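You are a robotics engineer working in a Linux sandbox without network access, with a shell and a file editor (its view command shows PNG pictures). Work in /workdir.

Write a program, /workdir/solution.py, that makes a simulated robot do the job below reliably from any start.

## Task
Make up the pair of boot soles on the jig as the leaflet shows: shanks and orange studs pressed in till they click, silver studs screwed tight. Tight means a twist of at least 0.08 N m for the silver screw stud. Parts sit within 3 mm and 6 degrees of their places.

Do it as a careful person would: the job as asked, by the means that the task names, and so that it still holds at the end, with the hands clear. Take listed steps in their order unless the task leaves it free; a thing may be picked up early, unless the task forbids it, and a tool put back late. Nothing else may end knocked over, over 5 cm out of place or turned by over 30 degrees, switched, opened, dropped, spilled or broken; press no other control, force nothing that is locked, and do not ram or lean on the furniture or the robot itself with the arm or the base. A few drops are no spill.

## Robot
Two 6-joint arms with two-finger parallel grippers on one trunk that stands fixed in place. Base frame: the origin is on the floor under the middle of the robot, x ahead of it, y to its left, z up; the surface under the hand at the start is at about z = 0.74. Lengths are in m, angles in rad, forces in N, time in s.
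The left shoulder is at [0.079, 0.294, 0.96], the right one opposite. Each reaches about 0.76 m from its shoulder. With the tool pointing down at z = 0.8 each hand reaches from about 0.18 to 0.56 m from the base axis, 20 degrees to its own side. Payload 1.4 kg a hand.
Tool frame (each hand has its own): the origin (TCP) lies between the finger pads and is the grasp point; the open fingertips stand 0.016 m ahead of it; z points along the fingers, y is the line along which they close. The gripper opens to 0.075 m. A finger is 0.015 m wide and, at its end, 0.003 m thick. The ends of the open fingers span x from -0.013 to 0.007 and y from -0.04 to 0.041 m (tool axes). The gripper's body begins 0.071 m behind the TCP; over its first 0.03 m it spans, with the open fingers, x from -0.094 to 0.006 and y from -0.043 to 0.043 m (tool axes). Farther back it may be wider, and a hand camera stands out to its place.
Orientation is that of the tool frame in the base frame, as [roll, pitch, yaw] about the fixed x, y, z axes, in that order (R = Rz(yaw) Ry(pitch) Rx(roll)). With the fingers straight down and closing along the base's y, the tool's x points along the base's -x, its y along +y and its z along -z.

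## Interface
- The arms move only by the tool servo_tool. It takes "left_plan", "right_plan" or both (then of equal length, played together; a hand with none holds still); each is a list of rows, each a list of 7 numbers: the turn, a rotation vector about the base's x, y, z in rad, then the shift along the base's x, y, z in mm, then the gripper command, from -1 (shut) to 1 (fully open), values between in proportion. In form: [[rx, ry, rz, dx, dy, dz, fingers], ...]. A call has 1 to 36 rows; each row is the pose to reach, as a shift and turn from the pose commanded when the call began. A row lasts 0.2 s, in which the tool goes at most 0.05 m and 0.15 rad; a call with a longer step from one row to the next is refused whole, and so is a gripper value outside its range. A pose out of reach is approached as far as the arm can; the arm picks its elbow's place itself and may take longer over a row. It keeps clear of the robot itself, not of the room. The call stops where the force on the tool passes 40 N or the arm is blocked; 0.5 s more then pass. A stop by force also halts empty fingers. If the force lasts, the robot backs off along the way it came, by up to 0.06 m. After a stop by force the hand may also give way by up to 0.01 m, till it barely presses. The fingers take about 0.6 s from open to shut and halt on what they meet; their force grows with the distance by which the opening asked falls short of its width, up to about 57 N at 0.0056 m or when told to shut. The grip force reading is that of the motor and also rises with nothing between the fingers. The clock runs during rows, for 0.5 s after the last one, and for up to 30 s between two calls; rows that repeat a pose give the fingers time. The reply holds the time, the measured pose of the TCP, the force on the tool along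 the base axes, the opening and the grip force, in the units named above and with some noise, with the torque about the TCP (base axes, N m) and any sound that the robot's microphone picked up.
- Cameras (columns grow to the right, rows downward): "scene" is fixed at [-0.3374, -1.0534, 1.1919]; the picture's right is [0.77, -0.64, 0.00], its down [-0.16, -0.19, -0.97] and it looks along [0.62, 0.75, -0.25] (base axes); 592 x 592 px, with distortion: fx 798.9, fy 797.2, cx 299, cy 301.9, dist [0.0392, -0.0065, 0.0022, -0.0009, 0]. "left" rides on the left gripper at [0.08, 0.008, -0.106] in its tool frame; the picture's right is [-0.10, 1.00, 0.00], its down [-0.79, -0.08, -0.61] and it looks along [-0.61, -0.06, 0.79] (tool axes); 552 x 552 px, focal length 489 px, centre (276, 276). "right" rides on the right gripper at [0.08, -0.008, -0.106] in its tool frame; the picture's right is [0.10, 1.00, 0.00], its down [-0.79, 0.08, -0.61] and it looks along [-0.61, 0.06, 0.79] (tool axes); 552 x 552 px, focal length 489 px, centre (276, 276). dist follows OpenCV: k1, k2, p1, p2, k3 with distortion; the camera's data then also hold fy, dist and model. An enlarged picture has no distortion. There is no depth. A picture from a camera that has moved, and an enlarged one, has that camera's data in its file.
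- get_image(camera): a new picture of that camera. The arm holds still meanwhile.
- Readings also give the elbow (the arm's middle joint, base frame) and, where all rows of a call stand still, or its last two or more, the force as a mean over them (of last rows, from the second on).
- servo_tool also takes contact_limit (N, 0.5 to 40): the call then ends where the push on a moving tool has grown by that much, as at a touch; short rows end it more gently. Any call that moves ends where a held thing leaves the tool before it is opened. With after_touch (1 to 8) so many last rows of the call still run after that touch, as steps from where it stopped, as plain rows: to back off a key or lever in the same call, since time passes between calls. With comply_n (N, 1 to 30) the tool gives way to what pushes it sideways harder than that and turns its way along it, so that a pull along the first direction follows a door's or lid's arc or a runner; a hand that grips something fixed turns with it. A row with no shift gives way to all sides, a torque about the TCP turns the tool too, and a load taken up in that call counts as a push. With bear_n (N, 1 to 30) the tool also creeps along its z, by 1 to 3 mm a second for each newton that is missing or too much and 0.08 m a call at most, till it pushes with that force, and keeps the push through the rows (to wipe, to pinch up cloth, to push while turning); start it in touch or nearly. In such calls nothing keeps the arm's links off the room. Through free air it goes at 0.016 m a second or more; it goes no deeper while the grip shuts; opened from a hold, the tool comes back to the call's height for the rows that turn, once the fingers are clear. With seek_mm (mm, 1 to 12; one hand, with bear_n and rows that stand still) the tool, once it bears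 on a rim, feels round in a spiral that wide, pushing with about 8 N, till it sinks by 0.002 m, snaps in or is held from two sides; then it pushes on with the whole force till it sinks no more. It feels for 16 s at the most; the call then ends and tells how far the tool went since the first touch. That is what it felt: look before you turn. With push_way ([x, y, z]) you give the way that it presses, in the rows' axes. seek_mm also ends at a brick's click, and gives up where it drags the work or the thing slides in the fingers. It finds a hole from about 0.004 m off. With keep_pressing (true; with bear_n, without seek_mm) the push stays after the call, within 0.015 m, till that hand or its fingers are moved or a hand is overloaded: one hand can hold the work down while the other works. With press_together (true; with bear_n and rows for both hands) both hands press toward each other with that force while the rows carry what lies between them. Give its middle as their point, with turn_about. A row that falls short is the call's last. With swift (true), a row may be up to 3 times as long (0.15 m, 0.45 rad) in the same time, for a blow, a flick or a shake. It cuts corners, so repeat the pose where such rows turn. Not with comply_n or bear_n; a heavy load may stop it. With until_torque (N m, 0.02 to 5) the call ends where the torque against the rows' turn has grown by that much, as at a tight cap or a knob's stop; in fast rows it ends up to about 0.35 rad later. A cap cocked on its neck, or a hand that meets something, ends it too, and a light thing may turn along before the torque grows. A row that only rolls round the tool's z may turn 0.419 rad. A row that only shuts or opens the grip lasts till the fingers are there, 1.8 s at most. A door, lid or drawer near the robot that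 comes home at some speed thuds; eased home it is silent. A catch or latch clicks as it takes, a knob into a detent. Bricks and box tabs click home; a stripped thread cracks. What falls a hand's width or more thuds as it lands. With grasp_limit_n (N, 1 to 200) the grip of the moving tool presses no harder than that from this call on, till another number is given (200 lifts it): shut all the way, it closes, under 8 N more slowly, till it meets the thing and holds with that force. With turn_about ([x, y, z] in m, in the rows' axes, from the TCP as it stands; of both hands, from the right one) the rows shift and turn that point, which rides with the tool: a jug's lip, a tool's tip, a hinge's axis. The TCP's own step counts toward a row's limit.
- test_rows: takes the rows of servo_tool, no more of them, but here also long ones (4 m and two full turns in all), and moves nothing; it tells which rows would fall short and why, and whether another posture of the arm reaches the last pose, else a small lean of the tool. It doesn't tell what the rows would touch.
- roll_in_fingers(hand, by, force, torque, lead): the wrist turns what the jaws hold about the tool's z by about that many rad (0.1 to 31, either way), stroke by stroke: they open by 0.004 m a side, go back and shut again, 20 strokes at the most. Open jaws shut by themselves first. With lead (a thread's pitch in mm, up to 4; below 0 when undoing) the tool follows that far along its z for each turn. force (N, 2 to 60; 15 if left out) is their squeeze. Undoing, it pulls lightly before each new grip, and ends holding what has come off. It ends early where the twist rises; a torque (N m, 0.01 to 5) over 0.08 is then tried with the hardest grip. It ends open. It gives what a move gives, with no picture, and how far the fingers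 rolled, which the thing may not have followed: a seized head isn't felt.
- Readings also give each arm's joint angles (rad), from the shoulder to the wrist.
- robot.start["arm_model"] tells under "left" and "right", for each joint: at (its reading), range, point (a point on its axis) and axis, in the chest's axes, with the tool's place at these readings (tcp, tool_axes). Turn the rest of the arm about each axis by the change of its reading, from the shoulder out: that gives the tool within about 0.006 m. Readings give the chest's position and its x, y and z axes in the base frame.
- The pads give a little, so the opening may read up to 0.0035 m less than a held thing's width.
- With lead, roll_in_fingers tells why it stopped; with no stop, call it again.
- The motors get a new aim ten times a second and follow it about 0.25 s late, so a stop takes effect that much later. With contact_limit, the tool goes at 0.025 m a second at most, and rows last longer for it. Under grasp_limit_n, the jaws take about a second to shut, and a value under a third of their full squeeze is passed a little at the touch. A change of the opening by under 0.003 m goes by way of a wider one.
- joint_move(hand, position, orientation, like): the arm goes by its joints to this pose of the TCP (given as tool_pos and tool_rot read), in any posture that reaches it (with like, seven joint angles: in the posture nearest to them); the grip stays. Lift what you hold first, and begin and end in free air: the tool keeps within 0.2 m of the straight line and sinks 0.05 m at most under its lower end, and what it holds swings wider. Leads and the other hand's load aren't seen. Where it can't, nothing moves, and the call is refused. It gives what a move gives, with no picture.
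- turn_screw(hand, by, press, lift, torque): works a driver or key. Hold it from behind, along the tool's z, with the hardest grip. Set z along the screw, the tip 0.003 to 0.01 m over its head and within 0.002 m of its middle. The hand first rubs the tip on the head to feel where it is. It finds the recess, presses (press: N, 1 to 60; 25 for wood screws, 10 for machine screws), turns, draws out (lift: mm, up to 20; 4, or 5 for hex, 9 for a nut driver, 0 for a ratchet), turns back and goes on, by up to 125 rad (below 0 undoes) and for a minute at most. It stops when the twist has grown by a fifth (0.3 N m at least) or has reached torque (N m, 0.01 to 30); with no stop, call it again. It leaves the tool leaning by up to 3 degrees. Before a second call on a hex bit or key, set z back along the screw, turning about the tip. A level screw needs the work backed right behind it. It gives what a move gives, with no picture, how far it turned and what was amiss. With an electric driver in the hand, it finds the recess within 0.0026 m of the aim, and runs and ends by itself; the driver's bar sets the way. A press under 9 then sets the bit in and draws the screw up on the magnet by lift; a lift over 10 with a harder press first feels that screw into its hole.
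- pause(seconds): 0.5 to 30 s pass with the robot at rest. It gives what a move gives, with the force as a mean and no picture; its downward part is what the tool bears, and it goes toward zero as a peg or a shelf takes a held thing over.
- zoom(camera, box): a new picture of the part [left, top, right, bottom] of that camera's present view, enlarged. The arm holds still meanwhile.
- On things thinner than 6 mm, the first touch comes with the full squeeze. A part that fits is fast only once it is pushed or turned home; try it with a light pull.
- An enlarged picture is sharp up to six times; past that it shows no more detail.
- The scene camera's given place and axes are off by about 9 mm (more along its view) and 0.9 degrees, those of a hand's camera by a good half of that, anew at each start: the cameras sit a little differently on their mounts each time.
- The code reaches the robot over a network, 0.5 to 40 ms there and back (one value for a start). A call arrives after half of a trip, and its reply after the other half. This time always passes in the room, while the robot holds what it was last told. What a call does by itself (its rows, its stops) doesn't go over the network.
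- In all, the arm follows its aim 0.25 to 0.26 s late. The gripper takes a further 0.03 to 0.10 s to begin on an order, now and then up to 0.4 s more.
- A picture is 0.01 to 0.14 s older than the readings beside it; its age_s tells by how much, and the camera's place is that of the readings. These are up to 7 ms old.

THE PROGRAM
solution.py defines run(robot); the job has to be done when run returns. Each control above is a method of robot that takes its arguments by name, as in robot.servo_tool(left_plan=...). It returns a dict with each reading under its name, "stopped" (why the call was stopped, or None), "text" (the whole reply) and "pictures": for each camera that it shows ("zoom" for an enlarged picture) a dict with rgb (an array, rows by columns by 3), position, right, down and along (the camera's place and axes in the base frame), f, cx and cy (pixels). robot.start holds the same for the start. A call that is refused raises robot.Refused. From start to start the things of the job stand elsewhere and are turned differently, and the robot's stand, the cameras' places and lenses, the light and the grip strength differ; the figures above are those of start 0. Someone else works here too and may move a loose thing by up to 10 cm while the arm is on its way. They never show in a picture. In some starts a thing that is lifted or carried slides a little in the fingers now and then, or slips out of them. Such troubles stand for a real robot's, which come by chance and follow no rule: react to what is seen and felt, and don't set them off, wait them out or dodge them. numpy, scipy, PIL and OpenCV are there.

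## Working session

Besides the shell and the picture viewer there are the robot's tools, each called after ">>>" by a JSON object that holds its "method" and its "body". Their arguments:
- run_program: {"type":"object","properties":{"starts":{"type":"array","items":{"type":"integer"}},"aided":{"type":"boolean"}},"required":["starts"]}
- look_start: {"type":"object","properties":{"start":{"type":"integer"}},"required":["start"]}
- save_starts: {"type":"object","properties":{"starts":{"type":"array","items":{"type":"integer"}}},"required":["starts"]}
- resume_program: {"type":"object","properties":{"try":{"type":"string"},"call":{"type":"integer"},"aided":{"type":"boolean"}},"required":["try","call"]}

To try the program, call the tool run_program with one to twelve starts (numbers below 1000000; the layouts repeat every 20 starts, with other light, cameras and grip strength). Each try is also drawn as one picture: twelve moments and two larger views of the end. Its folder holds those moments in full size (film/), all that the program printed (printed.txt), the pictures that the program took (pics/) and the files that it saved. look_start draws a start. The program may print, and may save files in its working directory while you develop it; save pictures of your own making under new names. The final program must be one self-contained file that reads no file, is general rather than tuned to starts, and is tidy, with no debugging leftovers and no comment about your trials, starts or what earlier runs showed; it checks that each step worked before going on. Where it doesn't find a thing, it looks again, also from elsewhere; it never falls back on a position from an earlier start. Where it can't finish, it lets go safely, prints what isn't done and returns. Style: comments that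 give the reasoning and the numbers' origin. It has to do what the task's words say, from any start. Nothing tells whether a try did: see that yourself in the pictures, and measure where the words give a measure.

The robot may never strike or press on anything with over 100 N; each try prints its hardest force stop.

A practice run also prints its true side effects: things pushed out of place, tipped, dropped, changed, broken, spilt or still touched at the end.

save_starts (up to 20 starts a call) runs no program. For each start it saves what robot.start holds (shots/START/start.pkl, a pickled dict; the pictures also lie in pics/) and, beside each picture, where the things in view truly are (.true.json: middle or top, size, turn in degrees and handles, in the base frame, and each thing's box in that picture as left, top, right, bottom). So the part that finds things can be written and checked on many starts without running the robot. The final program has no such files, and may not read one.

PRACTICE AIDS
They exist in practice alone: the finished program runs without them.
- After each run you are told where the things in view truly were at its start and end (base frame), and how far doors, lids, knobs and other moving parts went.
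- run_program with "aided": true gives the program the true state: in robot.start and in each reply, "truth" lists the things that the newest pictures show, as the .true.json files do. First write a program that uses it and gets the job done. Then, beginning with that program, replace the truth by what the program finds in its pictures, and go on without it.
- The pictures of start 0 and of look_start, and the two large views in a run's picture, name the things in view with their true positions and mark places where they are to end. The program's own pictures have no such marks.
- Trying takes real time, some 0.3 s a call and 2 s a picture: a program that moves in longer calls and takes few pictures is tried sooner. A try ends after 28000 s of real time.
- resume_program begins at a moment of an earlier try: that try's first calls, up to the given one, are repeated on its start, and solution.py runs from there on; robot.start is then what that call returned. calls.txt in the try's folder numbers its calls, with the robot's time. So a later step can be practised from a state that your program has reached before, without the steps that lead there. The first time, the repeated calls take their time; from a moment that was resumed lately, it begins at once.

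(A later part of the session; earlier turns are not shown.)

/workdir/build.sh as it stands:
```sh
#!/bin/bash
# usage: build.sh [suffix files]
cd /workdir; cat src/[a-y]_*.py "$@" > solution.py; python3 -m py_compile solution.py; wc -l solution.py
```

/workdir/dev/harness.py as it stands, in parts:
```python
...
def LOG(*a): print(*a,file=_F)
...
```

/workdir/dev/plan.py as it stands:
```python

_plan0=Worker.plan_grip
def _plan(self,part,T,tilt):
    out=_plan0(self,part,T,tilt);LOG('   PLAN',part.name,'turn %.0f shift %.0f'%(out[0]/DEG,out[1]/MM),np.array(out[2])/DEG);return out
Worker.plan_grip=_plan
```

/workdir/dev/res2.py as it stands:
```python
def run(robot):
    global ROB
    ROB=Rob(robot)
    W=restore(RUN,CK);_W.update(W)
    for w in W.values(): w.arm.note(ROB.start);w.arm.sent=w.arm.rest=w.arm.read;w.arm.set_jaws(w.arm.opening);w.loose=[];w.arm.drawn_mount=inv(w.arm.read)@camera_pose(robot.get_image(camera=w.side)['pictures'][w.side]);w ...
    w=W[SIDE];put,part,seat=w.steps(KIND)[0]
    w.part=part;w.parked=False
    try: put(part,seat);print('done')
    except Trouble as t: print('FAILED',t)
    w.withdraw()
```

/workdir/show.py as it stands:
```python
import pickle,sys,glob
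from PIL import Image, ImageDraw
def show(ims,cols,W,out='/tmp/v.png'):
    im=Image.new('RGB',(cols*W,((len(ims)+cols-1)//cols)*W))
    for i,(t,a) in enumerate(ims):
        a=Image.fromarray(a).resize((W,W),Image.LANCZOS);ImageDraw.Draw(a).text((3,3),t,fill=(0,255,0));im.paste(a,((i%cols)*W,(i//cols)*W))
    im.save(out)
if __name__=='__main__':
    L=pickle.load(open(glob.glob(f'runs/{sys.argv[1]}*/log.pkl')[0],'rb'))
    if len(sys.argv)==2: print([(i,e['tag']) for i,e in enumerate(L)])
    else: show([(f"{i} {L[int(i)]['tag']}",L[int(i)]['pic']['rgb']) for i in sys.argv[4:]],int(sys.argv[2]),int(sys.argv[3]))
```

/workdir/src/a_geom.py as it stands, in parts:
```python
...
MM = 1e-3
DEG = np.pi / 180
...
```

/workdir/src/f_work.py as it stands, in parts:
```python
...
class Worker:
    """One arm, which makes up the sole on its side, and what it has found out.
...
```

```bash
cd /workdir; find runs -type f | wc -l; ls dev; cat dev/harness.py dev/real.py dev/plan.py dev/drop.py dev/res2.py; cat sl.sh; ls shots | head -30; find shots -type f | wc -l
```

```text
14658
base0.py
cfg.py
ck.py
drop.py
e1.py
e10.py
e11.py
e12.py
e13.py
e14.py
e2.py
e3.py
e4.py
e5.py
e6.py
e7.py
e8.py
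e9.py
ed.py
ev.py
finger.pkl
finger2.pkl
fits.py
full.py
harness.py
jviews.pkl
kin.py
lib.py
outline.npy
real.py
sight.pkl
solepts.npy
stat.py
t1.py
t10.py
t11.py
t12.py
t13.py
t14.py
t15.py
t16.py
t17.py
t18.py
t19.py
t2.py
t20.py
t21.py
t22.py
t23.py
t24.py
t25.py
t26.py
t27.py
t28.py
t29.py
t3.py
t30.py
t31.py
t32.py
t33.py
t34.py
t4.py
t5.py
t6.py
t7.py
t8.py
t8b.py
t9.py
views.pkl
views2.pkl
vis0.py

# ======================= development harness =======================
import pickle as _pk, os as _os, time as _tm, sys as _sys, traceback as _tb
np.set_printoptions(precision=1,suppress=True,linewidth=220,formatter={'float':lambda x:'%.1f'%x})
_F=open('dev.txt','w',buffering=1)
def LOG(*a): print(*a,file=_F)
def mmdeg(g): return np.r_[g[:3]*1e3,g[3:6]/DEG,g[6:]]
class Rob:
    def __init__(s,r,n=0): s.r=r;s.n=n;s.pics=0;s.start=r.start;s.Refused=r.Refused;s.truth=r.start.get('truth')
    def __getattr__(s,k):
        f=getattr(s.r,k)
        def g(**kw):
            s.n+=1;t0=_tm.time();out=f(**kw)
            if 'truth' in out: s.truth=out['truth']
            if 'pictures' in out and out['pictures']: s.pics+=1
            fr=_sys._getframe(1);st=[]
            while fr and len(st)<4:
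                if fr.f_code.co_name[0] not in '_<' and fr.f_code.co_name not in('play','see'): st.append(fr.f_code.co_name)
                fr=fr.f_back
            h='left' if 'left_plan' in kw or kw.get('hand')=='left' or kw.get('camera')=='left' else 'right'
            opt={a:b for a,b in kw.items() if not a.endswith('_plan')}
            if k in('get_image','zoom'): LOG(f'#{s.n} pic {s.pics} {h}',st[1:3],'%.1fs'%(_tm.time()-t0));return out
            known=('mean force','stops so far','_tool_','_ft_','_grip','_joint a','_elbow','chest','truth','text','pictures','time_s','stopped','joints allow')
            extra={a:b for a,b in out.items() if not any(x in a for x in known)}
            rows=kw.get(h+'_plan')
            LOG(f'#{s.n} t={out.get("time_s")} {k if k!="servo_tool" else ""} {h}',"<".join(st[1:]),opt or '',(len(rows),np.array(rows[-1][3:6])) if rows else '','->',np.array(out[h+'_tool_pos'])*1e3,'F',out[h+'_ft_force'],'M',out[h+'_ft_torque'],'w',out[h+'_grip_width'],out[h+'_gripper_force'],out['stopped'] or '',extra or '','%.1fs'%(_tm.time()-t0))
            odd=[l for l in out['text'].split('\n') if not any(l.startswith(p) for p in('left_','right_','time_s','chest','left joints','right joints','truth'))]
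            if odd: LOG('   TEXT',odd)
            return out
        return g
ROB=None
_fit0=Fit.__init__;_ov={}
def _fit(self,view,marks,guess,*a,**k):
    _fit0(self,view,marks,guess,*a,**k)
    who=_sys._getframe(1).f_code.co_name
    if who=='find_mount': LOG('   mount',round(self.share,2),mmdeg(self.x));return
    LOG('   fit',who,'share %.2f n %d'%(self.share,self.count),'x',mmdeg(self.x),'doubt',mmdeg(self.doubt[:6]),'T',self.T[:3,3]*1e3,rotvec(self.T[:3,:3])/DEG)
    if _ov.get('n')!=ROB.pics: _ov.update(n=ROB.pics,A=cv2.resize(view.rgb,None,fx=2,fy=2,interpolation=cv2.INTER_CUBIC))
    A=_ov['A']
    for m,P,uv,n,_ in self.laid():
        off,ok=m.trace(view,uv,n,2)
        for u,o,kk in zip(uv,off,ok): cv2.circle(A,(int(u[0]*2),int(u[1]*2)),0,(0,255,0) if kk and abs(o)<1.2 else (255,0,255),2)
    cv2.imwrite('o%03d.jpg'%ROB.pics,A[...,::-1],[1,85])
Fit.__init__=_fit
_look0=Arm.look
def _look(self,*a,**k):
    v=_look0(self,*a,**k)
    _pk.dump(dict(pic=v.picture,camera=v.camera,T=self.T,q=self.q,opening=self.opening,side=self.side,truth=ROB.truth),open('v%03d.pkl'%ROB.pics,'wb'))
    return v
Arm.look=_look
_PARTS={p.name:p for p in [BAR,SHANK,FALLEN_SHANK,ORANGE,SILVER,*SOLES.values()]}
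def checkpoint(name,W):
    class P(_pk.Pickler):
        def persistent_id(s,o): return 'rob' if o is ROB else o.name if isinstance(o,Part) else None
    st={k:({a:b for a,b in vars(w).items() if a not in('arm',)},{a:b for a,b in vars(w.arm).items() if a not in('joints','reply')},vars(w.arm.joints)) for k,w in W.items()}
    P(open(f'ck_{ROB.n}.pkl','wb')).dump(st);LOG('CHECKPOINT',name,ROB.n)
def restore(run,n):
    import glob
    class U(_pk.Unpickler):
        def persistent_load(s,i): return ROB if i=='rob' else _PARTS[i]
    out={}
    for k,(w,a,j) in U(open(glob.glob(f'/workdir/runs/{run}*/ck_{n}.pkl')[0],'rb')).load().items():
        W=Worker.__new__(Worker);W.__dict__.update(w)
        W.arm=Arm.__new__(Arm);W.arm.__dict__.update(a);W.arm.joints=Joints.__new__(Joints);W.arm.joints.__dict__.update(j);out[k]=W
    return out
_miss0=Worker.misses
def _miss(self,seat):
    m=_miss0(self,seat);R=rot(UP*self.arm.bearing(seat));LOG('   MISS',self.part.name,(m@R*1e3).round(1).tolist(),'lean',rotvec(self.carried()[:3,:3]@seat[:3,:3].T)/DEG,'held',self.held[:3,3]*1e3,'tilt %.1f'%(180-lean_of(self.arm.T)/DEG));return m
Worker.misses=_miss
_creep0=Arm.creep
_land0=Arm.land
def _land(self,T):
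    m=_land0(self,T);R=rot(UP*self.bearing(self.T));e=gap(T,self.T)
    LOG('   LAND lead',self.lead[:3]@R*1e3,self.lead[3:]/DEG,'off',e[:3]@R*1e3,e[3:]/DEG);return m
_press0=Arm.press
def _press(self,*a,**k):
    T=self.T;out=_press0(self,*a,**k);R=rot(UP*self.bearing(T));e=gap(T,self.T)
    LOG('   PRESS',a[1:],k,'moved',e[:3]@R*1e3,e[3:]/DEG);return out
Arm.press=_press
Arm.land=_land
def print(*a,_p=print,**k):
    _p(*a,**k)
    if not k: _p('PRINT',*a,file=_F)
def _creep(self,*stops,**k):
    w=gap(self.T,stops[-1]);R=rot(UP*self.bearing(self.T));_creep0(self,*stops,**k);e=gap(stops[-1],self.T)
    LOG('   CREEP',_sys._getframe(1).f_code.co_name,'way',w[:3]@R*1e3,w[3:]/DEG,'off',e[:3]@R*1e3,e[3:]/DEG)
Arm.creep=_creep
_send0=Arm.send;_MV=open('moves.pkl','wb')
def _send(self,poses,**k):
    q0=self.q;c0=self.joints.solve(self.sent,self.q,False)
    out=_send0(self,poses,**k)
    prev=[T for T in poses if not np.allclose(T,poses[-1])]
    c=self.joints.solve(self.sent,self.q,False)
    _pk.dump(dict(n=ROB.n,side=self.side,q0=q0,c0=c0,q=self.q,c=c,cprev=self.joints.solve(prev[-1],self.q,False) if prev else c0,who=[_sys._getframe(i).f_code.co_name for i in(1,2)],rows=len(poses),opening=self.opening,out=out),_MV);_MV.flush()
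    return out
Arm.send=_send
def zoomat(side,box): return ROB.zoom(camera=side,box=[int(b) for b in box])
_W={};_init0=Worker.__init__
def _init(self,robot,side,fitted): _init0(self,robot,side,fitted);_W[side]=self
Worker.__init__=_init
class _Stop(Exception): pass
def _wrap(name):
    f=getattr(Worker,name)
    def _g(self,part,seat):
        k=len(self.fitted)+1
        checkpoint('before %d'%k,_W)
        if k>LAST: raise _Stop
        LOG('=====',k,self.side,part.name,_tm.strftime('%H:%M:%S'));return f(self,part,seat)
    setattr(Worker,name,_g)
for _n in('lay','press_in','screw_in'): _wrap(_n)
_survey0=Worker.survey
def _survey(w):
    _survey0(w);LOG('errors',w.arm.errors/DEG,'mount',w.arm.mount[:3,3]*1e3,'jig',w.jig[:3,3]*1e3,rotvec(w.jig[:3,:3])/DEG)
Worker.survey=_survey
_run0=run
def run(robot):
    global ROB
    ROB=Rob(robot)
    try: _run0(ROB)
    except _Stop: pass
# lets go of one part in mid-carry, to exercise the recovery
_enter0=Worker.enter;_drop={}
def _enter(self,seat):
    if not _drop:
        rng=np.random.default_rng(int(abs(ROB.start['left_tool_pos'][0]*1e4+ROB.start['right_tool_pos'][1]*1e5))+SALT)
        _drop.update(step=int(rng.choice(DROPS)),f=rng.uniform(0.6,0.85),roll=rng.choice([-0.9,0.9]));LOG('DROPPLAN',_drop)
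    if len(self.fitted)+1==_drop['step'] and 'done' not in _drop:
        _drop['done']=1;arm=self.arm;cnt=[0]
        def send(poses,**k):
            del arm.send
            n=int(len(poses)*_drop['f'])
            arm.send(poses[:n]);g=arm.grip
            if _drop['roll'] and self.part is BAR:
                c=self.carried();arm.send(arm.line(arm.sent,arm.reachable(about(c[:3,3],c[:3,0]*_drop['roll'])@arm.sent),0.02))
            arm.set_jaws(self.part.width+14*MM);arm.send([arm.sent]*3);arm.grip=g;arm.send([arm.sent]*3)
            print('TEST: let go at',arm.T[:3,3]*1e3)
            return 'the held thing left the tool'
        arm.send=send
    return _enter0(self,seat)
Worker.enter=_enter
#!/bin/bash
# show the dev log of the newest (or given) run
R=$(ls -d /workdir/runs/${1}* | tail -1); date; echo $R; sed "s/'\(left\|right\)_mean force': \[[^]]*\],\? \?//g; s/{}//; s/<<module>//; s/array//g" $R/dev.txt | cut -c1-${2:-260}
0
1
10
11
12
13
14
15
16
17
18
19
2
3
4
5
6
7
8
9
200cat: dev/plan.py: No such file or directory
cat: dev/res2.py: No such file or directory
```

```bash
cd /workdir; for r in runs/*; do n=$(find $r -type f | wc -l); echo -n "$(basename $r):$n "; done; echo; ls -la dev | sort -k6,8 | tail -15; tail -60 solution.py; diff -r src src_v13 | wc -l; df -h . | tail -1
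```

```text
002_start0:4 003_start8:0 005_start8:0 006_start8:0 007_start0:0 008_start0:0 009_start0:0 009_start3:0 010_start8:0 011_start0:0 012_start0:0 013_start0:0 014_start0:0 015_start0:0 016_start0:0 017_start0:0 018_start0:0 019_start0:0 019_start1:0 020_start0:0 020_start1:0 020_start2:0 020_start3:0 020_start4:0 020_start5:0 021_start4:0 022_start4:0 023_start1:0 023_start2:0 024_start2:0 025_start1:0 025_start7:0 026_start1:0 026_start8:0 027_start8:0 028_start26:286 028_start29:273 028_start30:235 028_start31:309 028_start32:261 028_start33:309 029_start40:371 029_start41:235 029_start42:353 029_start43:331 029_start44:335 029_start45:333 029_start46:377 029_start47:355 029_start48:258 029_start54:357 030_start49:388 030_start50:368 030_start51:478 030_start52:207 030_start53:336 030_start55:354 030_start56:334 030_start57:344 030_start58:332 030_start59:398 030_start61:368 030_start68:362 031_start40:114 031_start41:202 031_start42:193 031_start43:134 031_start44:134 031_start45:110 031_start46:211 031_start47:81 031_start48:77 031_start49:103 031_start50:97 031_start52:83 032_start60:374 032_start62:356 032_start63:326 032_start64:324 032_start65:336 032_start66:340 032_start67:348 032_start69:350 032_start70:320 032_start71:346 032_start72:108 032_start73:340 033_start60:0 033_start62:0 033_start63:0 033_start65:0 033_start66:0 033_start71:0 033_start72:0 033_start73:0 034_start74:0 034_start75:0 034_start76:0 034_start77:0 034_start78:0 034_start79:0 034_start80:0 034_start81:0 034_start82:0 034_start83:0 034_start84:0 034_start85:0 035_start86:0 035_start87:0 035_start88:0 035_start89:0 035_start90:0 035_start91:0 035_start92:0 035_start93:0 035_start94:0 035_start95:0 035_start96:0 035_start97:0 036_start40:0 036_start41:0 036_start42:0 036_start43:0 036_start44:0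 036_start45:0 036_start46:0 036_start47:0 036_start48:0 036_start49:0 036_start50:0 036_start52:0 037_start40:0 037_start42:0 037_start43:0 037_start45:0 037_start48:0 037_start62:0 038_start40:0 038_start42:0 038_start48:0 038_start63:0 039_start42:0 040_start40:0 041_start100:0 041_start101:0 041_start102:0 041_start103:0 041_start104:0 041_start105:0 041_start106:0 041_start107:0 041_start108:0 041_start109:0 041_start98:0 041_start99:0 042_start109:0 043_start109:0 044_start109:0 045_start110:0 045_start111:0 045_start112:0 045_start113:0 045_start114:0 045_start115:0 045_start116:0 045_start117:0 045_start118:0 045_start119:0 045_start120:0 045_start121:0 046_start122:0 046_start123:0 046_start124:0 046_start125:0 046_start126:0 046_start127:0 046_start128:0 046_start129:0 046_start130:0 046_start131:0 046_start132:0 046_start133:0 047_start126:0 048_start126:0 
-rw-r--r--  1 agent agent     1870 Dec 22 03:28 t33.py
-rw-r--r--  1 agent agent     1349 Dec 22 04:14 stat.py
-rw-r--r--  1 agent agent      824 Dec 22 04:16 t34.py
-rw-r--r--  1 agent agent      953 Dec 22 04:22 e14.py
-rw-r--r--  1 agent agent      338 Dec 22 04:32 ed.py
-rw-r--r--  1 agent agent      923 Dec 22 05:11 fits.py
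-rw-r--r--  1 agent agent     1176 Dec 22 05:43 full.py
-rw-r--r--  1 agent agent      788 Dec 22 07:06 real.py
-rw-r--r--  1 agent agent     1427 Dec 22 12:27 ev.py
-rw-r--r--  1 agent agent     1083 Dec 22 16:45 drop.py
-rw-r--r--  1 agent agent       88 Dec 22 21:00 cfg.py
-rw-r--r--  1 agent agent      604 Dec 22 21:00 ck.py
-rw-r--r--  1 agent agent     5824 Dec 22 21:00 harness.py
drwxr-xr-x  2 agent agent     4096 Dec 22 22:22 .
drwxr-xr-x 22 agent agent     4096 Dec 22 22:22 ..
    T=self.T;out=_press0(self,*a,**k);R=rot(UP*self.bearing(T));e=gap(T,self.T)
    LOG('   PRESS',a[1:],k,'moved',e[:3]@R*1e3,e[3:]/DEG);return out
Arm.press=_press
Arm.land=_land
def print(*a,_p=print,**k):
    _p(*a,**k)
    if not k: _p('PRINT',*a,file=_F)
def _creep(self,*stops,**k):
    w=gap(self.T,stops[-1]);R=rot(UP*self.bearing(self.T));_creep0(self,*stops,**k);e=gap(stops[-1],self.T)
    LOG('   CREEP',_sys._getframe(1).f_code.co_name,'way',w[:3]@R*1e3,w[3:]/DEG,'off',e[:3]@R*1e3,e[3:]/DEG)
Arm.creep=_creep
_send0=Arm.send;_MV=open('moves.pkl','wb')
def _send(self,poses,**k):
    q0=self.q;c0=self.joints.solve(self.sent,self.q,False)
    out=_send0(self,poses,**k)
    prev=[T for T in poses if not np.allclose(T,poses[-1])]
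    c=self.joints.solve(self.sent,self.q,False)
    _pk.dump(dict(n=ROB.n,side=self.side,q0=q0,c0=c0,q=self.q,c=c,cprev=self.joints.solve(prev[-1],self.q,False) if prev else c0,who=[_sys._getframe(i).f_code.co_name for i in(1,2)],rows=len(poses),opening=self.opening,out=out),_MV);_MV.flush()
    return out
Arm.send=_send
def zoomat(side,box): return ROB.zoom(camera=side,box=[int(b) for b in box])
RESUME=None;RLAST=17;LAST=17;SALT=0;RUN="046_start126";CK=106;SIDE="right";KIND="shank"
_W={};_init0=Worker.__init__
def _init(self,robot,side,fitted): _init0(self,robot,side,fitted);_W[side]=self
Worker.__init__=_init
class _Stop(Exception): pass
def _wrap(name):
    f=getattr(Worker,name)
    def _g(self,part,seat):
        k=len(self.fitted)+1
        checkpoint('before %d'%k,_W)
        if k>LAST: raise _Stop
        LOG('=====',k,self.side,part.name,_tm.strftime('%H:%M:%S'));return f(self,part,seat)
    setattr(Worker,name,_g)
for _n in('lay','press_in','screw_in'): _wrap(_n)
_survey0=Worker.survey
def _survey(w):
    _survey0(w);LOG('errors',w.arm.errors/DEG,'mount',w.arm.mount[:3,3]*1e3,'jig',w.jig[:3,3]*1e3,rotvec(w.jig[:3,:3])/DEG)
Worker.survey=_survey
_run0=run
def run(robot):
    global ROB
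    ROB=Rob(robot)
    try: _run0(ROB)
    except _Stop: pass

_plan0=Worker.plan_grip
def _plan(self,part,T,tilt):
    out=_plan0(self,part,T,tilt);LOG('   PLAN',part.name,'turn %.0f shift %.0f'%(out[0]/DEG,out[1]/MM),np.array(out[2])/DEG);return out
Worker.plan_grip=_plan
def run(robot):
    global ROB
    ROB=Rob(robot)
    W=restore(RUN,CK);_W.update(W)
    for w in W.values(): w.arm.note(ROB.start);w.arm.sent=w.arm.rest=w.arm.read;w.arm.set_jaws(w.arm.opening);w.loose=[];w.arm.drawn_mount=inv(w.arm.read)@camera_pose(robot.get_image(camera=w.side)['pictures'][w.side]);w.fitted=W['right'].fitted
    w=W[SIDE];put,part,seat=w.steps(KIND)[0]
    w.part=part;w.parked=False
    try: put(part,seat);print('done')
    except Trouble as t: print('FAILED',t)
    w.withdraw()
7
/dev/vda        252G  8.1G   74G  10% /
```

```bash
cd /workdir; diff -r src src_v13; ls -la src src_v13 src_v12; diff -r src src_v12 | wc -l; ls -la dev/ | head -20; cat dev/real.py; echo ----; cat dev/ck.py; echo ---; cat dev/ed.py; echo; cat dev/lib.py
```

```text
Only in src: a_geom.py
Only in src: b_parts.py
Only in src: c_vision.py
Only in src: d_joints.py
Only in src: e_arm.py
Only in src: f_work.py
Only in src: g_run.py
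src:
total 96
drwxr-xr-x  2 agent agent  4096 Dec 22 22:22 .
drwxr-xr-x 22 agent agent  4096 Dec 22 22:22 ..
-rw-r--r--  1 agent agent  3208 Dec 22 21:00 a_geom.py
-rw-r--r--  1 agent agent  3724 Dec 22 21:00 b_parts.py
-rw-r--r--  1 agent agent 24472 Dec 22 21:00 c_vision.py
-rw-r--r--  1 agent agent  2187 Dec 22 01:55 d_joints.py
-rw-r--r--  1 agent agent 12250 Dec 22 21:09 e_arm.py
-rw-r--r--  1 agent agent 34613 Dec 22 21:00 f_work.py
-rw-r--r--  1 agent agent  1509 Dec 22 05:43 g_run.py

src_v12:
total 8
drwxr-xr-x  2 agent agent 4096 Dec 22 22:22 .
drwxr-xr-x 22 agent agent 4096 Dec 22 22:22 ..

src_v13:
total 8
drwxr-xr-x  2 agent agent 4096 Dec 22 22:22 .
drwxr-xr-x 22 agent agent 4096 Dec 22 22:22 ..
7
total 97204
drwxr-xr-x  2 agent agent     4096 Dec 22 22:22 .
drwxr-xr-x 22 agent agent     4096 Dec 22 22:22 ..
-rw-r--r--  1 agent agent     1399 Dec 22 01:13 base0.py
-rw-r--r--  1 agent agent       88 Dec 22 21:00 cfg.py
-rw-r--r--  1 agent agent      604 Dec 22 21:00 ck.py
-rw-r--r--  1 agent agent     1083 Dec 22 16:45 drop.py
-rw-r--r--  1 agent agent     1392 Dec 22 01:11 e1.py
-rw-r--r--  1 agent agent     2429 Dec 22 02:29 e10.py
-rw-r--r--  1 agent agent     2917 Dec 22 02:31 e11.py
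-rw-r--r--  1 agent agent     1113 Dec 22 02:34 e12.py
-rw-r--r--  1 agent agent      894 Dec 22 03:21 e13.py
-rw-r--r--  1 agent agent      953 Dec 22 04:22 e14.py
-rw-r--r--  1 agent agent     1403 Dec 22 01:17 e2.py
-rw-r--r--  1 agent agent     1911 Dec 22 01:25 e3.py
-rw-r--r--  1 agent agent      825 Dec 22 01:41 e4.py
-rw-r--r--  1 agent agent     1267 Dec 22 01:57 e5.py
-rw-r--r--  1 agent agent      476 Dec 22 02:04 e6.py
-rw-r--r--  1 agent agent     2055 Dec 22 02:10 e7.py
-rw-r--r--  1 agent agent      921 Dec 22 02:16 e8.py
_W={};_init0=Worker.__init__
def _init(self,robot,side,fitted): _init0(self,robot,side,fitted);_W[side]=self
Worker.__init__=_init
class _Stop(Exception): pass
def _wrap(name):
    f=getattr(Worker,name)
    def _g(self,part,seat):
        k=len(self.fitted)+1
        checkpoint('before %d'%k,_W)
        if k>LAST: raise _Stop
        LOG('=====',k,self.side,part.name,_tm.strftime('%H:%M:%S'));return f(self,part,seat)
    setattr(Worker,name,_g)
for _n in('lay','press_in','screw_in'): _wrap(_n)
_survey0=Worker.survey
def _survey(w):
    _survey0(w);LOG('errors',w.arm.errors/DEG,'mount',w.arm.mount[:3,3]*1e3,'jig',w.jig[:3,3]*1e3,rotvec(w.jig[:3,:3])/DEG)
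Worker.survey=_survey
_run0=run
def run(robot):
    global ROB
    ROB=Rob(robot)
    try: _run0(ROB)
    except _Stop: pass
----
import pickle as _pk
_PARTS={p.name:p for p in [BAR,SHANK,FALLEN_SHANK,ORANGE,SILVER,*SOLES.values()]}
def restore(run,n=None):
    class U(_pk.Unpickler):
        def persistent_load(s,i): return None if i=='rob' else _PARTS[i]
    out={};fs=sorted(glob.glob(f'/workdir/runs/{run}*/ck_{n or "*"}.pkl'),key=lambda f:int(f.split('ck_')[1][:-4]))
    for k,(w,a,j) in U(open(fs[0],'rb')).load().items():
        W=Worker.__new__(Worker);W.__dict__.update(w)
        W.arm=Arm.__new__(Arm);W.arm.__dict__.update(a);W.arm.joints=Joints.__new__(Joints);W.arm.joints.__dict__.update(j);out[k]=W
    return out
---
def sub(f,a,b):
    s=open(f).read(); assert s.count(a)==1,(f,a,s.count(a)); open(f,'w').write(s.replace(a,b))
def cut(f,a,b,new):
    s=open(f).read();i=s.index(a);j=s.index(b,i) if b else len(s);open(f,'w').write(s[:i]+new+s[j:])
A,B,C,D,E,F=['/workdir/src/'+n+'.py' for n in('a_geom','b_parts','c_vision','d_joints','e_arm','f_work')]

import glob,pickle,sys,json
sys.path.append('/workdir')
for _f in sorted(glob.glob('/workdir/src/[a-y]_*.py')): exec(compile(open(_f).read(),_f,'exec'))
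from show import show
np.set_printoptions(precision=3,suppress=True,linewidth=200)
def log(n): return pickle.load(open(glob.glob(f'/workdir/runs/{n}*/log.pkl')[0],'rb'))
def shot(s): return pickle.load(open(f'/workdir/shots/{s}/start.pkl','rb'))
def camT(p):
    u,_,vt=np.linalg.svd(np.array([p['right'],p['down'],p['along']]).T);return pose(p['position'],u@vt)
def rd(r,h): return pose(r[h+'_tool_pos'],Rotation.from_euler('xyz',r[h+'_tool_rot']).as_matrix())
def overlay(fit,A=None):
    v=fit.view
    if A is None: A=v.rgb.copy();A[v.hidden>0]=A[v.hidden>0]*0.7+np.array([0,40,0])
    for m,P,uv,n,_ in fit.laid():
        off,ok=m.trace(v,uv,n,2)
        for u,o,k in zip(uv,off,ok): cv2.circle(A,(int(u[0]),int(u[1])),0,(0,255,0) if k and abs(o)<1.2 else (255,0,255),2)
    return A
def lv(run,n):
    d=pickle.load(open(glob.glob(f'/workdir/runs/{run}*/v%03d.pkl'%n)[0],'rb'));v=View(d['pic'],d['camera']);hide_gripper(v,d['T'],d['opening']);v.d=d;return v
def mmdeg(g): return np.r_[g[:3]*1e3,g[3:6]/DEG,g[6:]]
def tile(ims,cols,W=None,out='/tmp/v.png'):
    ims=[cv2.resize(a,(W,W),interpolation=cv2.INTER_CUBIC) if W else a for a in ims];ims+=[ims[0]*0]*(-len(ims)%cols)
    cv2.imwrite(out,np.vstack([np.hstack(ims[i:i+cols]) for i in range(0,len(ims),cols)])[...,::-1])
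def closeup(fit,half=50,k=5,P=None):
    v=fit.view;c=v.project(fit.T,np.zeros((1,3)) if P is None else P)[0];x,y=int(c[0])-half,int(c[1])-half
    A=cv2.warpAffine(v.rgb,np.array([[k,0,-x*k+(k-1)/2],[0,k,-y*k+(k-1)/2]],float),(2*half*k,)*2,flags=cv2.INTER_CUBIC)
    for m,P,uv,n,_ in fit.laid():
        off,ok=m.trace(v,uv,n,2)
        for u,o,kk in zip(uv,off,ok): cv2.circle(A,(int((u[0]-x)*k),int((u[1]-y)*k)),1,(0,255,0) if kk and abs(o)<1.2 else (255,0,255),-1)
    return A
```

```bash
cd /workdir; mkdir -p src_v14 && cp src/*.py src_v14/ && tar czf src_v14.tgz src && sync
cat > dev/plan.py <<'EOF'
_plan0=Worker.plan_grip
def _plan(self,part,T,tilt):
    out=_plan0(self,part,T,tilt);LOG('   PLAN',part.name,'turn %.0f shift %.0f'%(out[0]/DEG,out[1]/MM),np.array(out[2])/DEG);return out
Worker.plan_grip=_plan
EOF
echo 'RESUME=None;RLAST=17;LAST=5;SALT=0;DROPS=[4,5]' > dev/cfg.py
./build.sh dev/harness.py dev/cfg.py dev/real.py dev/plan.py dev/drop.py; sync
```

```text
1782 solution.py
```

>>> {"method": "run_program", "body": {"starts": [40,41,42,43]}}

```text
start 40: the program ran to its end; ended at 667 s after 331 calls; force stops 0; side effects: none; picture: runs/049_start40/film.png
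truly, at the start (base frame, m): left boot sole middle [0.575, 0.362, 0.757], turned -92.0 degrees; right boot sole middle [0.552, -0.437, 0.757], turned -84.0 degrees; yellow clamp bar middle [0.645, -0.313, 0.758], turned -86.0 degrees; black shank middle [0.616, 0.234, 0.754], turned 0.0 degrees; orange stud middle [0.521, 0.209, 0.756], turned -90.0 degrees; orange stud middle [0.52, 0.259, 0.756], turned -90.0 degrees; orange stud middle [0.566, 0.209, 0.756], turned -90.0 degrees; orange stud middle [0.565, 0.259, 0.756], turned -90.0 degrees; silver screw stud middle [0.476, 0.208, 0.757], turned -90.0 degrees; silver screw stud middle [0.475, 0.258, 0.757], turned -90.0 degrees; black shank middle [0.584, -0.306, 0.754], turned 4.0 degrees; orange stud middle [0.488, -0.288, 0.756], turned -86.0 degrees; orange stud middle [0.491, -0.337, 0.756], turned -86.0 degrees; orange stud middle [0.533, -0.285, 0.756], turned -86.0 degrees; orange stud middle [0.536, -0.335, 0.756], turned -86.0 degrees; silver screw stud middle [0.443, -0.29, 0.757], turned -86.0 degrees
truly, at the end (base frame, m): left boot sole middle [0.567, 0.069, 0.756], turned -90.0 degrees; right boot sole middle [0.567, -0.039, 0.756], turned -90.0 degrees; yellow clamp bar middle [0.511, 0.015, 0.766], turned 90.0 degrees; black shank middle [0.616, 0.234, 0.754], turned 0.0 degrees; orange stud middle [0.521, 0.209, 0.756], turned -90.0 degrees; orange stud middle [0.52, 0.259, 0.756], turned -90.0 degrees; orange stud middle [0.566, 0.209, 0.756], turned -90.0 degrees; orange stud middle [0.565, 0.259, 0.756], turned -90.0 degrees; silver screw stud middle [0.476, 0.208, 0.757], turned -90.0 degrees; silver screw stud middle [0.475, 0.258, 0.757], turned -90.0 degrees; black shank middle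 [0.525, -0.171, 0.748], turned -93.0 degrees; orange stud middle [0.583, -0.261, 0.756], turned -101.0 degrees; orange stud middle [0.57, -0.309, 0.756], turned -118.0 degrees; orange stud middle [0.627, -0.272, 0.756], turned -106.0 degrees; orange stud middle [0.614, -0.321, 0.756], turned -104.0 degrees; silver screw stud middle [0.54, -0.249, 0.757], turned -104.0 degrees
TEST: let go at [563.9 -119.8 818.1]
Trying again: the right arm was stopped: the held thing left the tool.
Trying again: the shank is no longer where it was seen.
Trying again: the shank is no longer where it was seen.
Trying again: the shank is no longer where it was seen.
Trying again: the shank is no longer where it was seen.
Trying again: the shank is no longer where it was seen.
Trying again: the shank is no longer where it was seen.
Trying again: the shank is no longer where it was seen.
Trying again: the shank is no longer where it was seen.
Trying again: the shank is no longer where it was seen.
Trying again: the shank is no longer where it was seen.
Stopped, because the shank is no longer where it was seen. Not done or not finished: right shank, left shank, left orange studs, right orange studs, right silver studs, left silver studs

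start 41: the program ran to its end; ended at 585 s after 345 calls; force stops 0; side effects: none; picture: runs/049_start41/film.png
truly, at the start (base frame, m): left boot sole middle [0.567, 0.364, 0.757], turned -86.0 degrees; right boot sole middle [0.543, -0.435, 0.757], turned -88.0 degrees; yellow clamp bar middle [0.643, -0.317, 0.758], turned -90.0 degrees; black shank middle [0.62, 0.24, 0.754], turned 6.0 degrees; orange stud middle [0.527, 0.206, 0.756], turned -84.0 degrees; orange stud middle [0.523, 0.256, 0.756], turned -84.0 degrees; orange stud middle [0.572, 0.211, 0.756], turned -84.0 degrees; orange stud middle [0.567, 0.26, 0.756], turned -84.0 degrees; silver screw stud middle [0.483, 0.202, 0.757], turned -84.0 degrees; silver screw stud middle [0.478, 0.251, 0.757], turned -84.0 degrees; black shank middle [0.583, -0.307, 0.754], turned 0.0 degrees; orange stud middle [0.488, -0.282, 0.756], turned -90.0 degrees; orange stud middle [0.488, -0.332, 0.756], turned -90.0 degrees; orange stud middle [0.533, -0.282, 0.756], turned -90.0 degrees; orange stud middle [0.533, -0.332, 0.756], turned -90.0 degrees; silver screw stud middle [0.443, -0.282, 0.757], turned -90.0 degrees
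truly, at the end (base frame, m): left boot sole middle [0.567, 0.069, 0.756], turned -90.0 degrees; right boot sole middle [0.567, -0.039, 0.756], turned -90.0 degrees; yellow clamp bar middle [0.511, 0.015, 0.766], turned 90.0 degrees; black shank middle [0.446, 0.182, 0.748], turned -98.0 degrees; orange stud middle [0.568, 0.19, 0.756], turned -75.0 degrees; orange stud middle [0.555, 0.238, 0.756], turned -75.0 degrees; orange stud middle [0.611, 0.201, 0.756], turned -76.0 degrees; orange stud middle [0.599, 0.25, 0.756], turned -75.0 degrees; silver screw stud middle [0.524, 0.178, 0.757], turned -74.0 degrees; silver screw stud middle [0.512, 0.227, 0.757], turned -72.0 degrees; black shank middle [0.561, -0.042, 0.762], turned 89.0 degrees; orange stud middle [0.488, -0.282, 0.756], turned -90.0 degrees; orange stud middle [0.488, -0.332, 0.756], turned -90.0 degrees; orange stud middle [0.533, -0.282, 0.756], turned -90.0 degrees; orange stud middle [0.533, -0.332, 0.756], turned -90.0 degrees; silver screw stud middle [0.443, -0.282, 0.757], turned -90.0 degrees
Trying again: the clamp bar lay askew.
TEST: let go at [548.6 95.0 820.9]
Trying again: the left arm was stopped: the held thing left the tool.
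Trying again: the shank is no longer where it was seen.
Trying again: the fallen shank let the fingers close to 0 mm.
Trying again: the fallen shank let the fingers close to 0 mm.
Trying again: the fallen shank is no longer where it was seen.
Trying again: the fallen shank let the fingers close to 0 mm.
Trying again: the fallen shank let the fingers close to 0 mm.
Trying again: the fallen shank let the fingers close to 0 mm.
Trying again: the fallen shank is no longer where it was seen.
Trying again: the fallen shank is no longer where it was seen.
Trying again: the fallen shank is no longer where it was seen.
Stopped, because the fallen shank is no longer where it was seen. Not done or not finished: left shank, left orange studs, right orange studs, right silver studs, left silver studs

start 42: the program ran to its end; ended at 580 s after 317 calls; force stops 0; side effects: none; picture: runs/049_start42/film.png
truly, at the start (base frame, m): left boot sole middle [0.557, 0.375, 0.757], turned -85.0 degrees; right boot sole middle [0.561, -0.442, 0.757], turned -87.0 degrees; yellow clamp bar middle [0.658, -0.322, 0.758], turned -89.0 degrees; black shank middle [0.612, 0.253, 0.754], turned 7.0 degrees; orange stud middle [0.521, 0.216, 0.756], turned -83.0 degrees; orange stud middle [0.515, 0.266, 0.756], turned -83.0 degrees; orange stud middle [0.566, 0.222, 0.756], turned -83.0 degrees; orange stud middle [0.56, 0.271, 0.756], turned -83.0 degrees; silver screw stud middle [0.476, 0.211, 0.757], turned -83.0 degrees; silver screw stud middle [0.47, 0.26, 0.757], turned -83.0 degrees; black shank middle [0.598, -0.313, 0.754], turned 1.0 degrees; orange stud middle [0.502, -0.291, 0.756], turned -89.0 degrees; orange stud middle [0.504, -0.341,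 0.756], turned -89.0 degrees; orange stud middle [0.547, -0.29, 0.756], turned -89.0 degrees; orange stud middle [0.549, -0.34, 0.756], turned -89.0 degrees; silver screw stud middle [0.457, -0.292, 0.757], turned -89.0 degrees
truly, at the end (base frame, m): left boot sole middle [0.567, 0.068, 0.756], turned -90.0 degrees; right boot sole middle [0.566, -0.039, 0.756], turned -90.0 degrees; yellow clamp bar middle [0.51, 0.015, 0.766], turned 90.0 degrees; black shank middle [0.544, 0.113, 0.763], turned -5.0 degrees; orange stud middle [0.521, 0.216, 0.756], turned -83.0 degrees; orange stud middle [0.515, 0.266, 0.756], turned -83.0 degrees; orange stud middle [0.566, 0.222, 0.756], turned -83.0 degrees; orange stud middle [0.56, 0.271, 0.756], turned -83.0 degrees; silver screw stud middle [0.476, 0.211, 0.757], turned -83.0 degrees; silver screw stud middle [0.47, 0.26, 0.757], turned -83.0 degrees; black shank middle [0.56, -0.042, 0.762], turned 90.0 degrees; orange stud middle [0.502, -0.291, 0.756], turned -89.0 degrees; orange stud middle [0.504, -0.341, 0.756], turned -89.0 degrees; orange stud middle [0.547, -0.29, 0.756], turned -89.0 degrees; orange stud middle [0.549, -0.34, 0.756], turned -89.0 degrees; silver screw stud middle [0.457, -0.292, 0.757], turned -89.0 degrees
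Trying again: the clamp bar lay askew.
TEST: let go at [544.6 100.9 821.4]
Trying again: the left arm was stopped: the held thing left the tool.
Trying again: the fallen shank lies out of the left hand's reach.
Trying again: the fallen shank lies out of the left hand's reach.
Trying again: the fallen shank lies out of the left hand's reach.
Trying again: the fallen shank lies out of the left hand's reach.
Trying again: the fallen shank lies out of the left hand's reach.
Trying again: the fallen shank lies out of the left hand's reach.
Trying again: the fallen shank is no longer where it was seen.
Trying again: the fallen shank lies out of the left hand's reach.
Trying again: the fallen shank lies out of the left hand's reach.
Trying again: the fallen shank lies out of the left hand's reach.
Stopped, because the fallen shank lies out of the left hand's reach. Not done or not finished: left shank, left orange studs, right orange studs, right silver studs, left silver studs

start 43: the program ran to its end; ended at 817 s after 481 calls; force stops 0; side effects: none; picture: runs/049_start43/film.png
truly, at the start (base frame, m): left boot sole middle [0.581, 0.353, 0.757], turned -97.0 degrees; right boot sole middle [0.567, -0.428, 0.757], turned -88.0 degrees; yellow clamp bar middle [0.667, -0.31, 0.758], turned -90.0 degrees; black shank middle [0.61, 0.222, 0.754], turned -5.0 degrees; orange stud middle [0.513, 0.205, 0.756], turned -95.0 degrees; orange stud middle [0.517, 0.255, 0.756], turned -95.0 degrees; orange stud middle [0.558, 0.201, 0.756], turned -95.0 degrees; orange stud middle [0.562, 0.251, 0.756], turned -95.0 degrees; silver screw stud middle [0.468, 0.209, 0.757], turned -95.0 degrees; silver screw stud middle [0.472, 0.258, 0.757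], turned -95.0 degrees; black shank middle [0.607, -0.3, 0.754], turned 0.0 degrees; orange stud middle [0.512, -0.275, 0.756], turned -90.0 degrees; orange stud middle [0.512, -0.325, 0.756], turned -90.0 degrees; orange stud middle [0.557, -0.275, 0.756], turned -90.0 degrees; orange stud middle [0.557, -0.325, 0.756], turned -90.0 degrees; silver screw stud middle [0.467, -0.275, 0.757], turned -90.0 degrees
truly, at the end (base frame, m): left boot sole middle [0.567, 0.068, 0.756], turned -90.0 degrees; right boot sole middle [0.567, -0.039, 0.756], turned -90.0 degrees; yellow clamp bar middle [0.511, 0.015, 0.766], turned 90.0 degrees; black shank middle [0.61, 0.222, 0.754], turned -5.0 degrees; orange stud middle [0.513, 0.205, 0.756], turned -95.0 degrees; orange stud middle [0.517, 0.255, 0.756], turned -95.0 degrees; orange stud middle [0.558, 0.201, 0.756], turned -95.0 degrees; orange stud middle [0.562, 0.251, 0.756], turned -95.0 degrees; silver screw stud middle [0.468, 0.209, 0.757], turned -95.0 degrees; black shank middle [0.542, -0.128, 0.748], turned 94.0 degrees; orange stud middle [0.534, -0.268, 0.756], turned -95.0 degrees; orange stud middle [0.529, -0.318, 0.756], turned -94.0 degrees; orange stud middle [0.578, -0.272, 0.756], turned -94.0 degrees; orange stud middle [0.574, -0.322, 0.756], turned -95.0 degrees; silver screw stud middle [0.489, -0.265, 0.757], turned -95.0 degrees; silver screw stud middle [0.485, -0.315, 0.757], turned -94.0 degrees
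Trying again: the clamp bar lay askew.
TEST: let go at [558.1 -76.4 826.1]
Trying again: the right arm was stopped: the held thing left the tool.
Trying again: the shank is no longer where it was seen.
Trying again: the shank is no longer where it was seen.
Trying again: the shank is no longer where it was seen.
Trying again: the shank is no longer where it was seen.
Trying again: the shank is no longer where it was seen.
Trying again: the shank is no longer where it was seen.
Trying again: the shank is no longer where it was seen.
Trying again: the shank is no longer where it was seen.
Trying again: the shank is no longer where it was seen.
Trying again: the shank is no longer where it was seen.
Stopped, because the shank is no longer where it was seen. Not done or not finished: right shank, left shank, left orange studs, right orange studs, right silver studs, left silver studs
```

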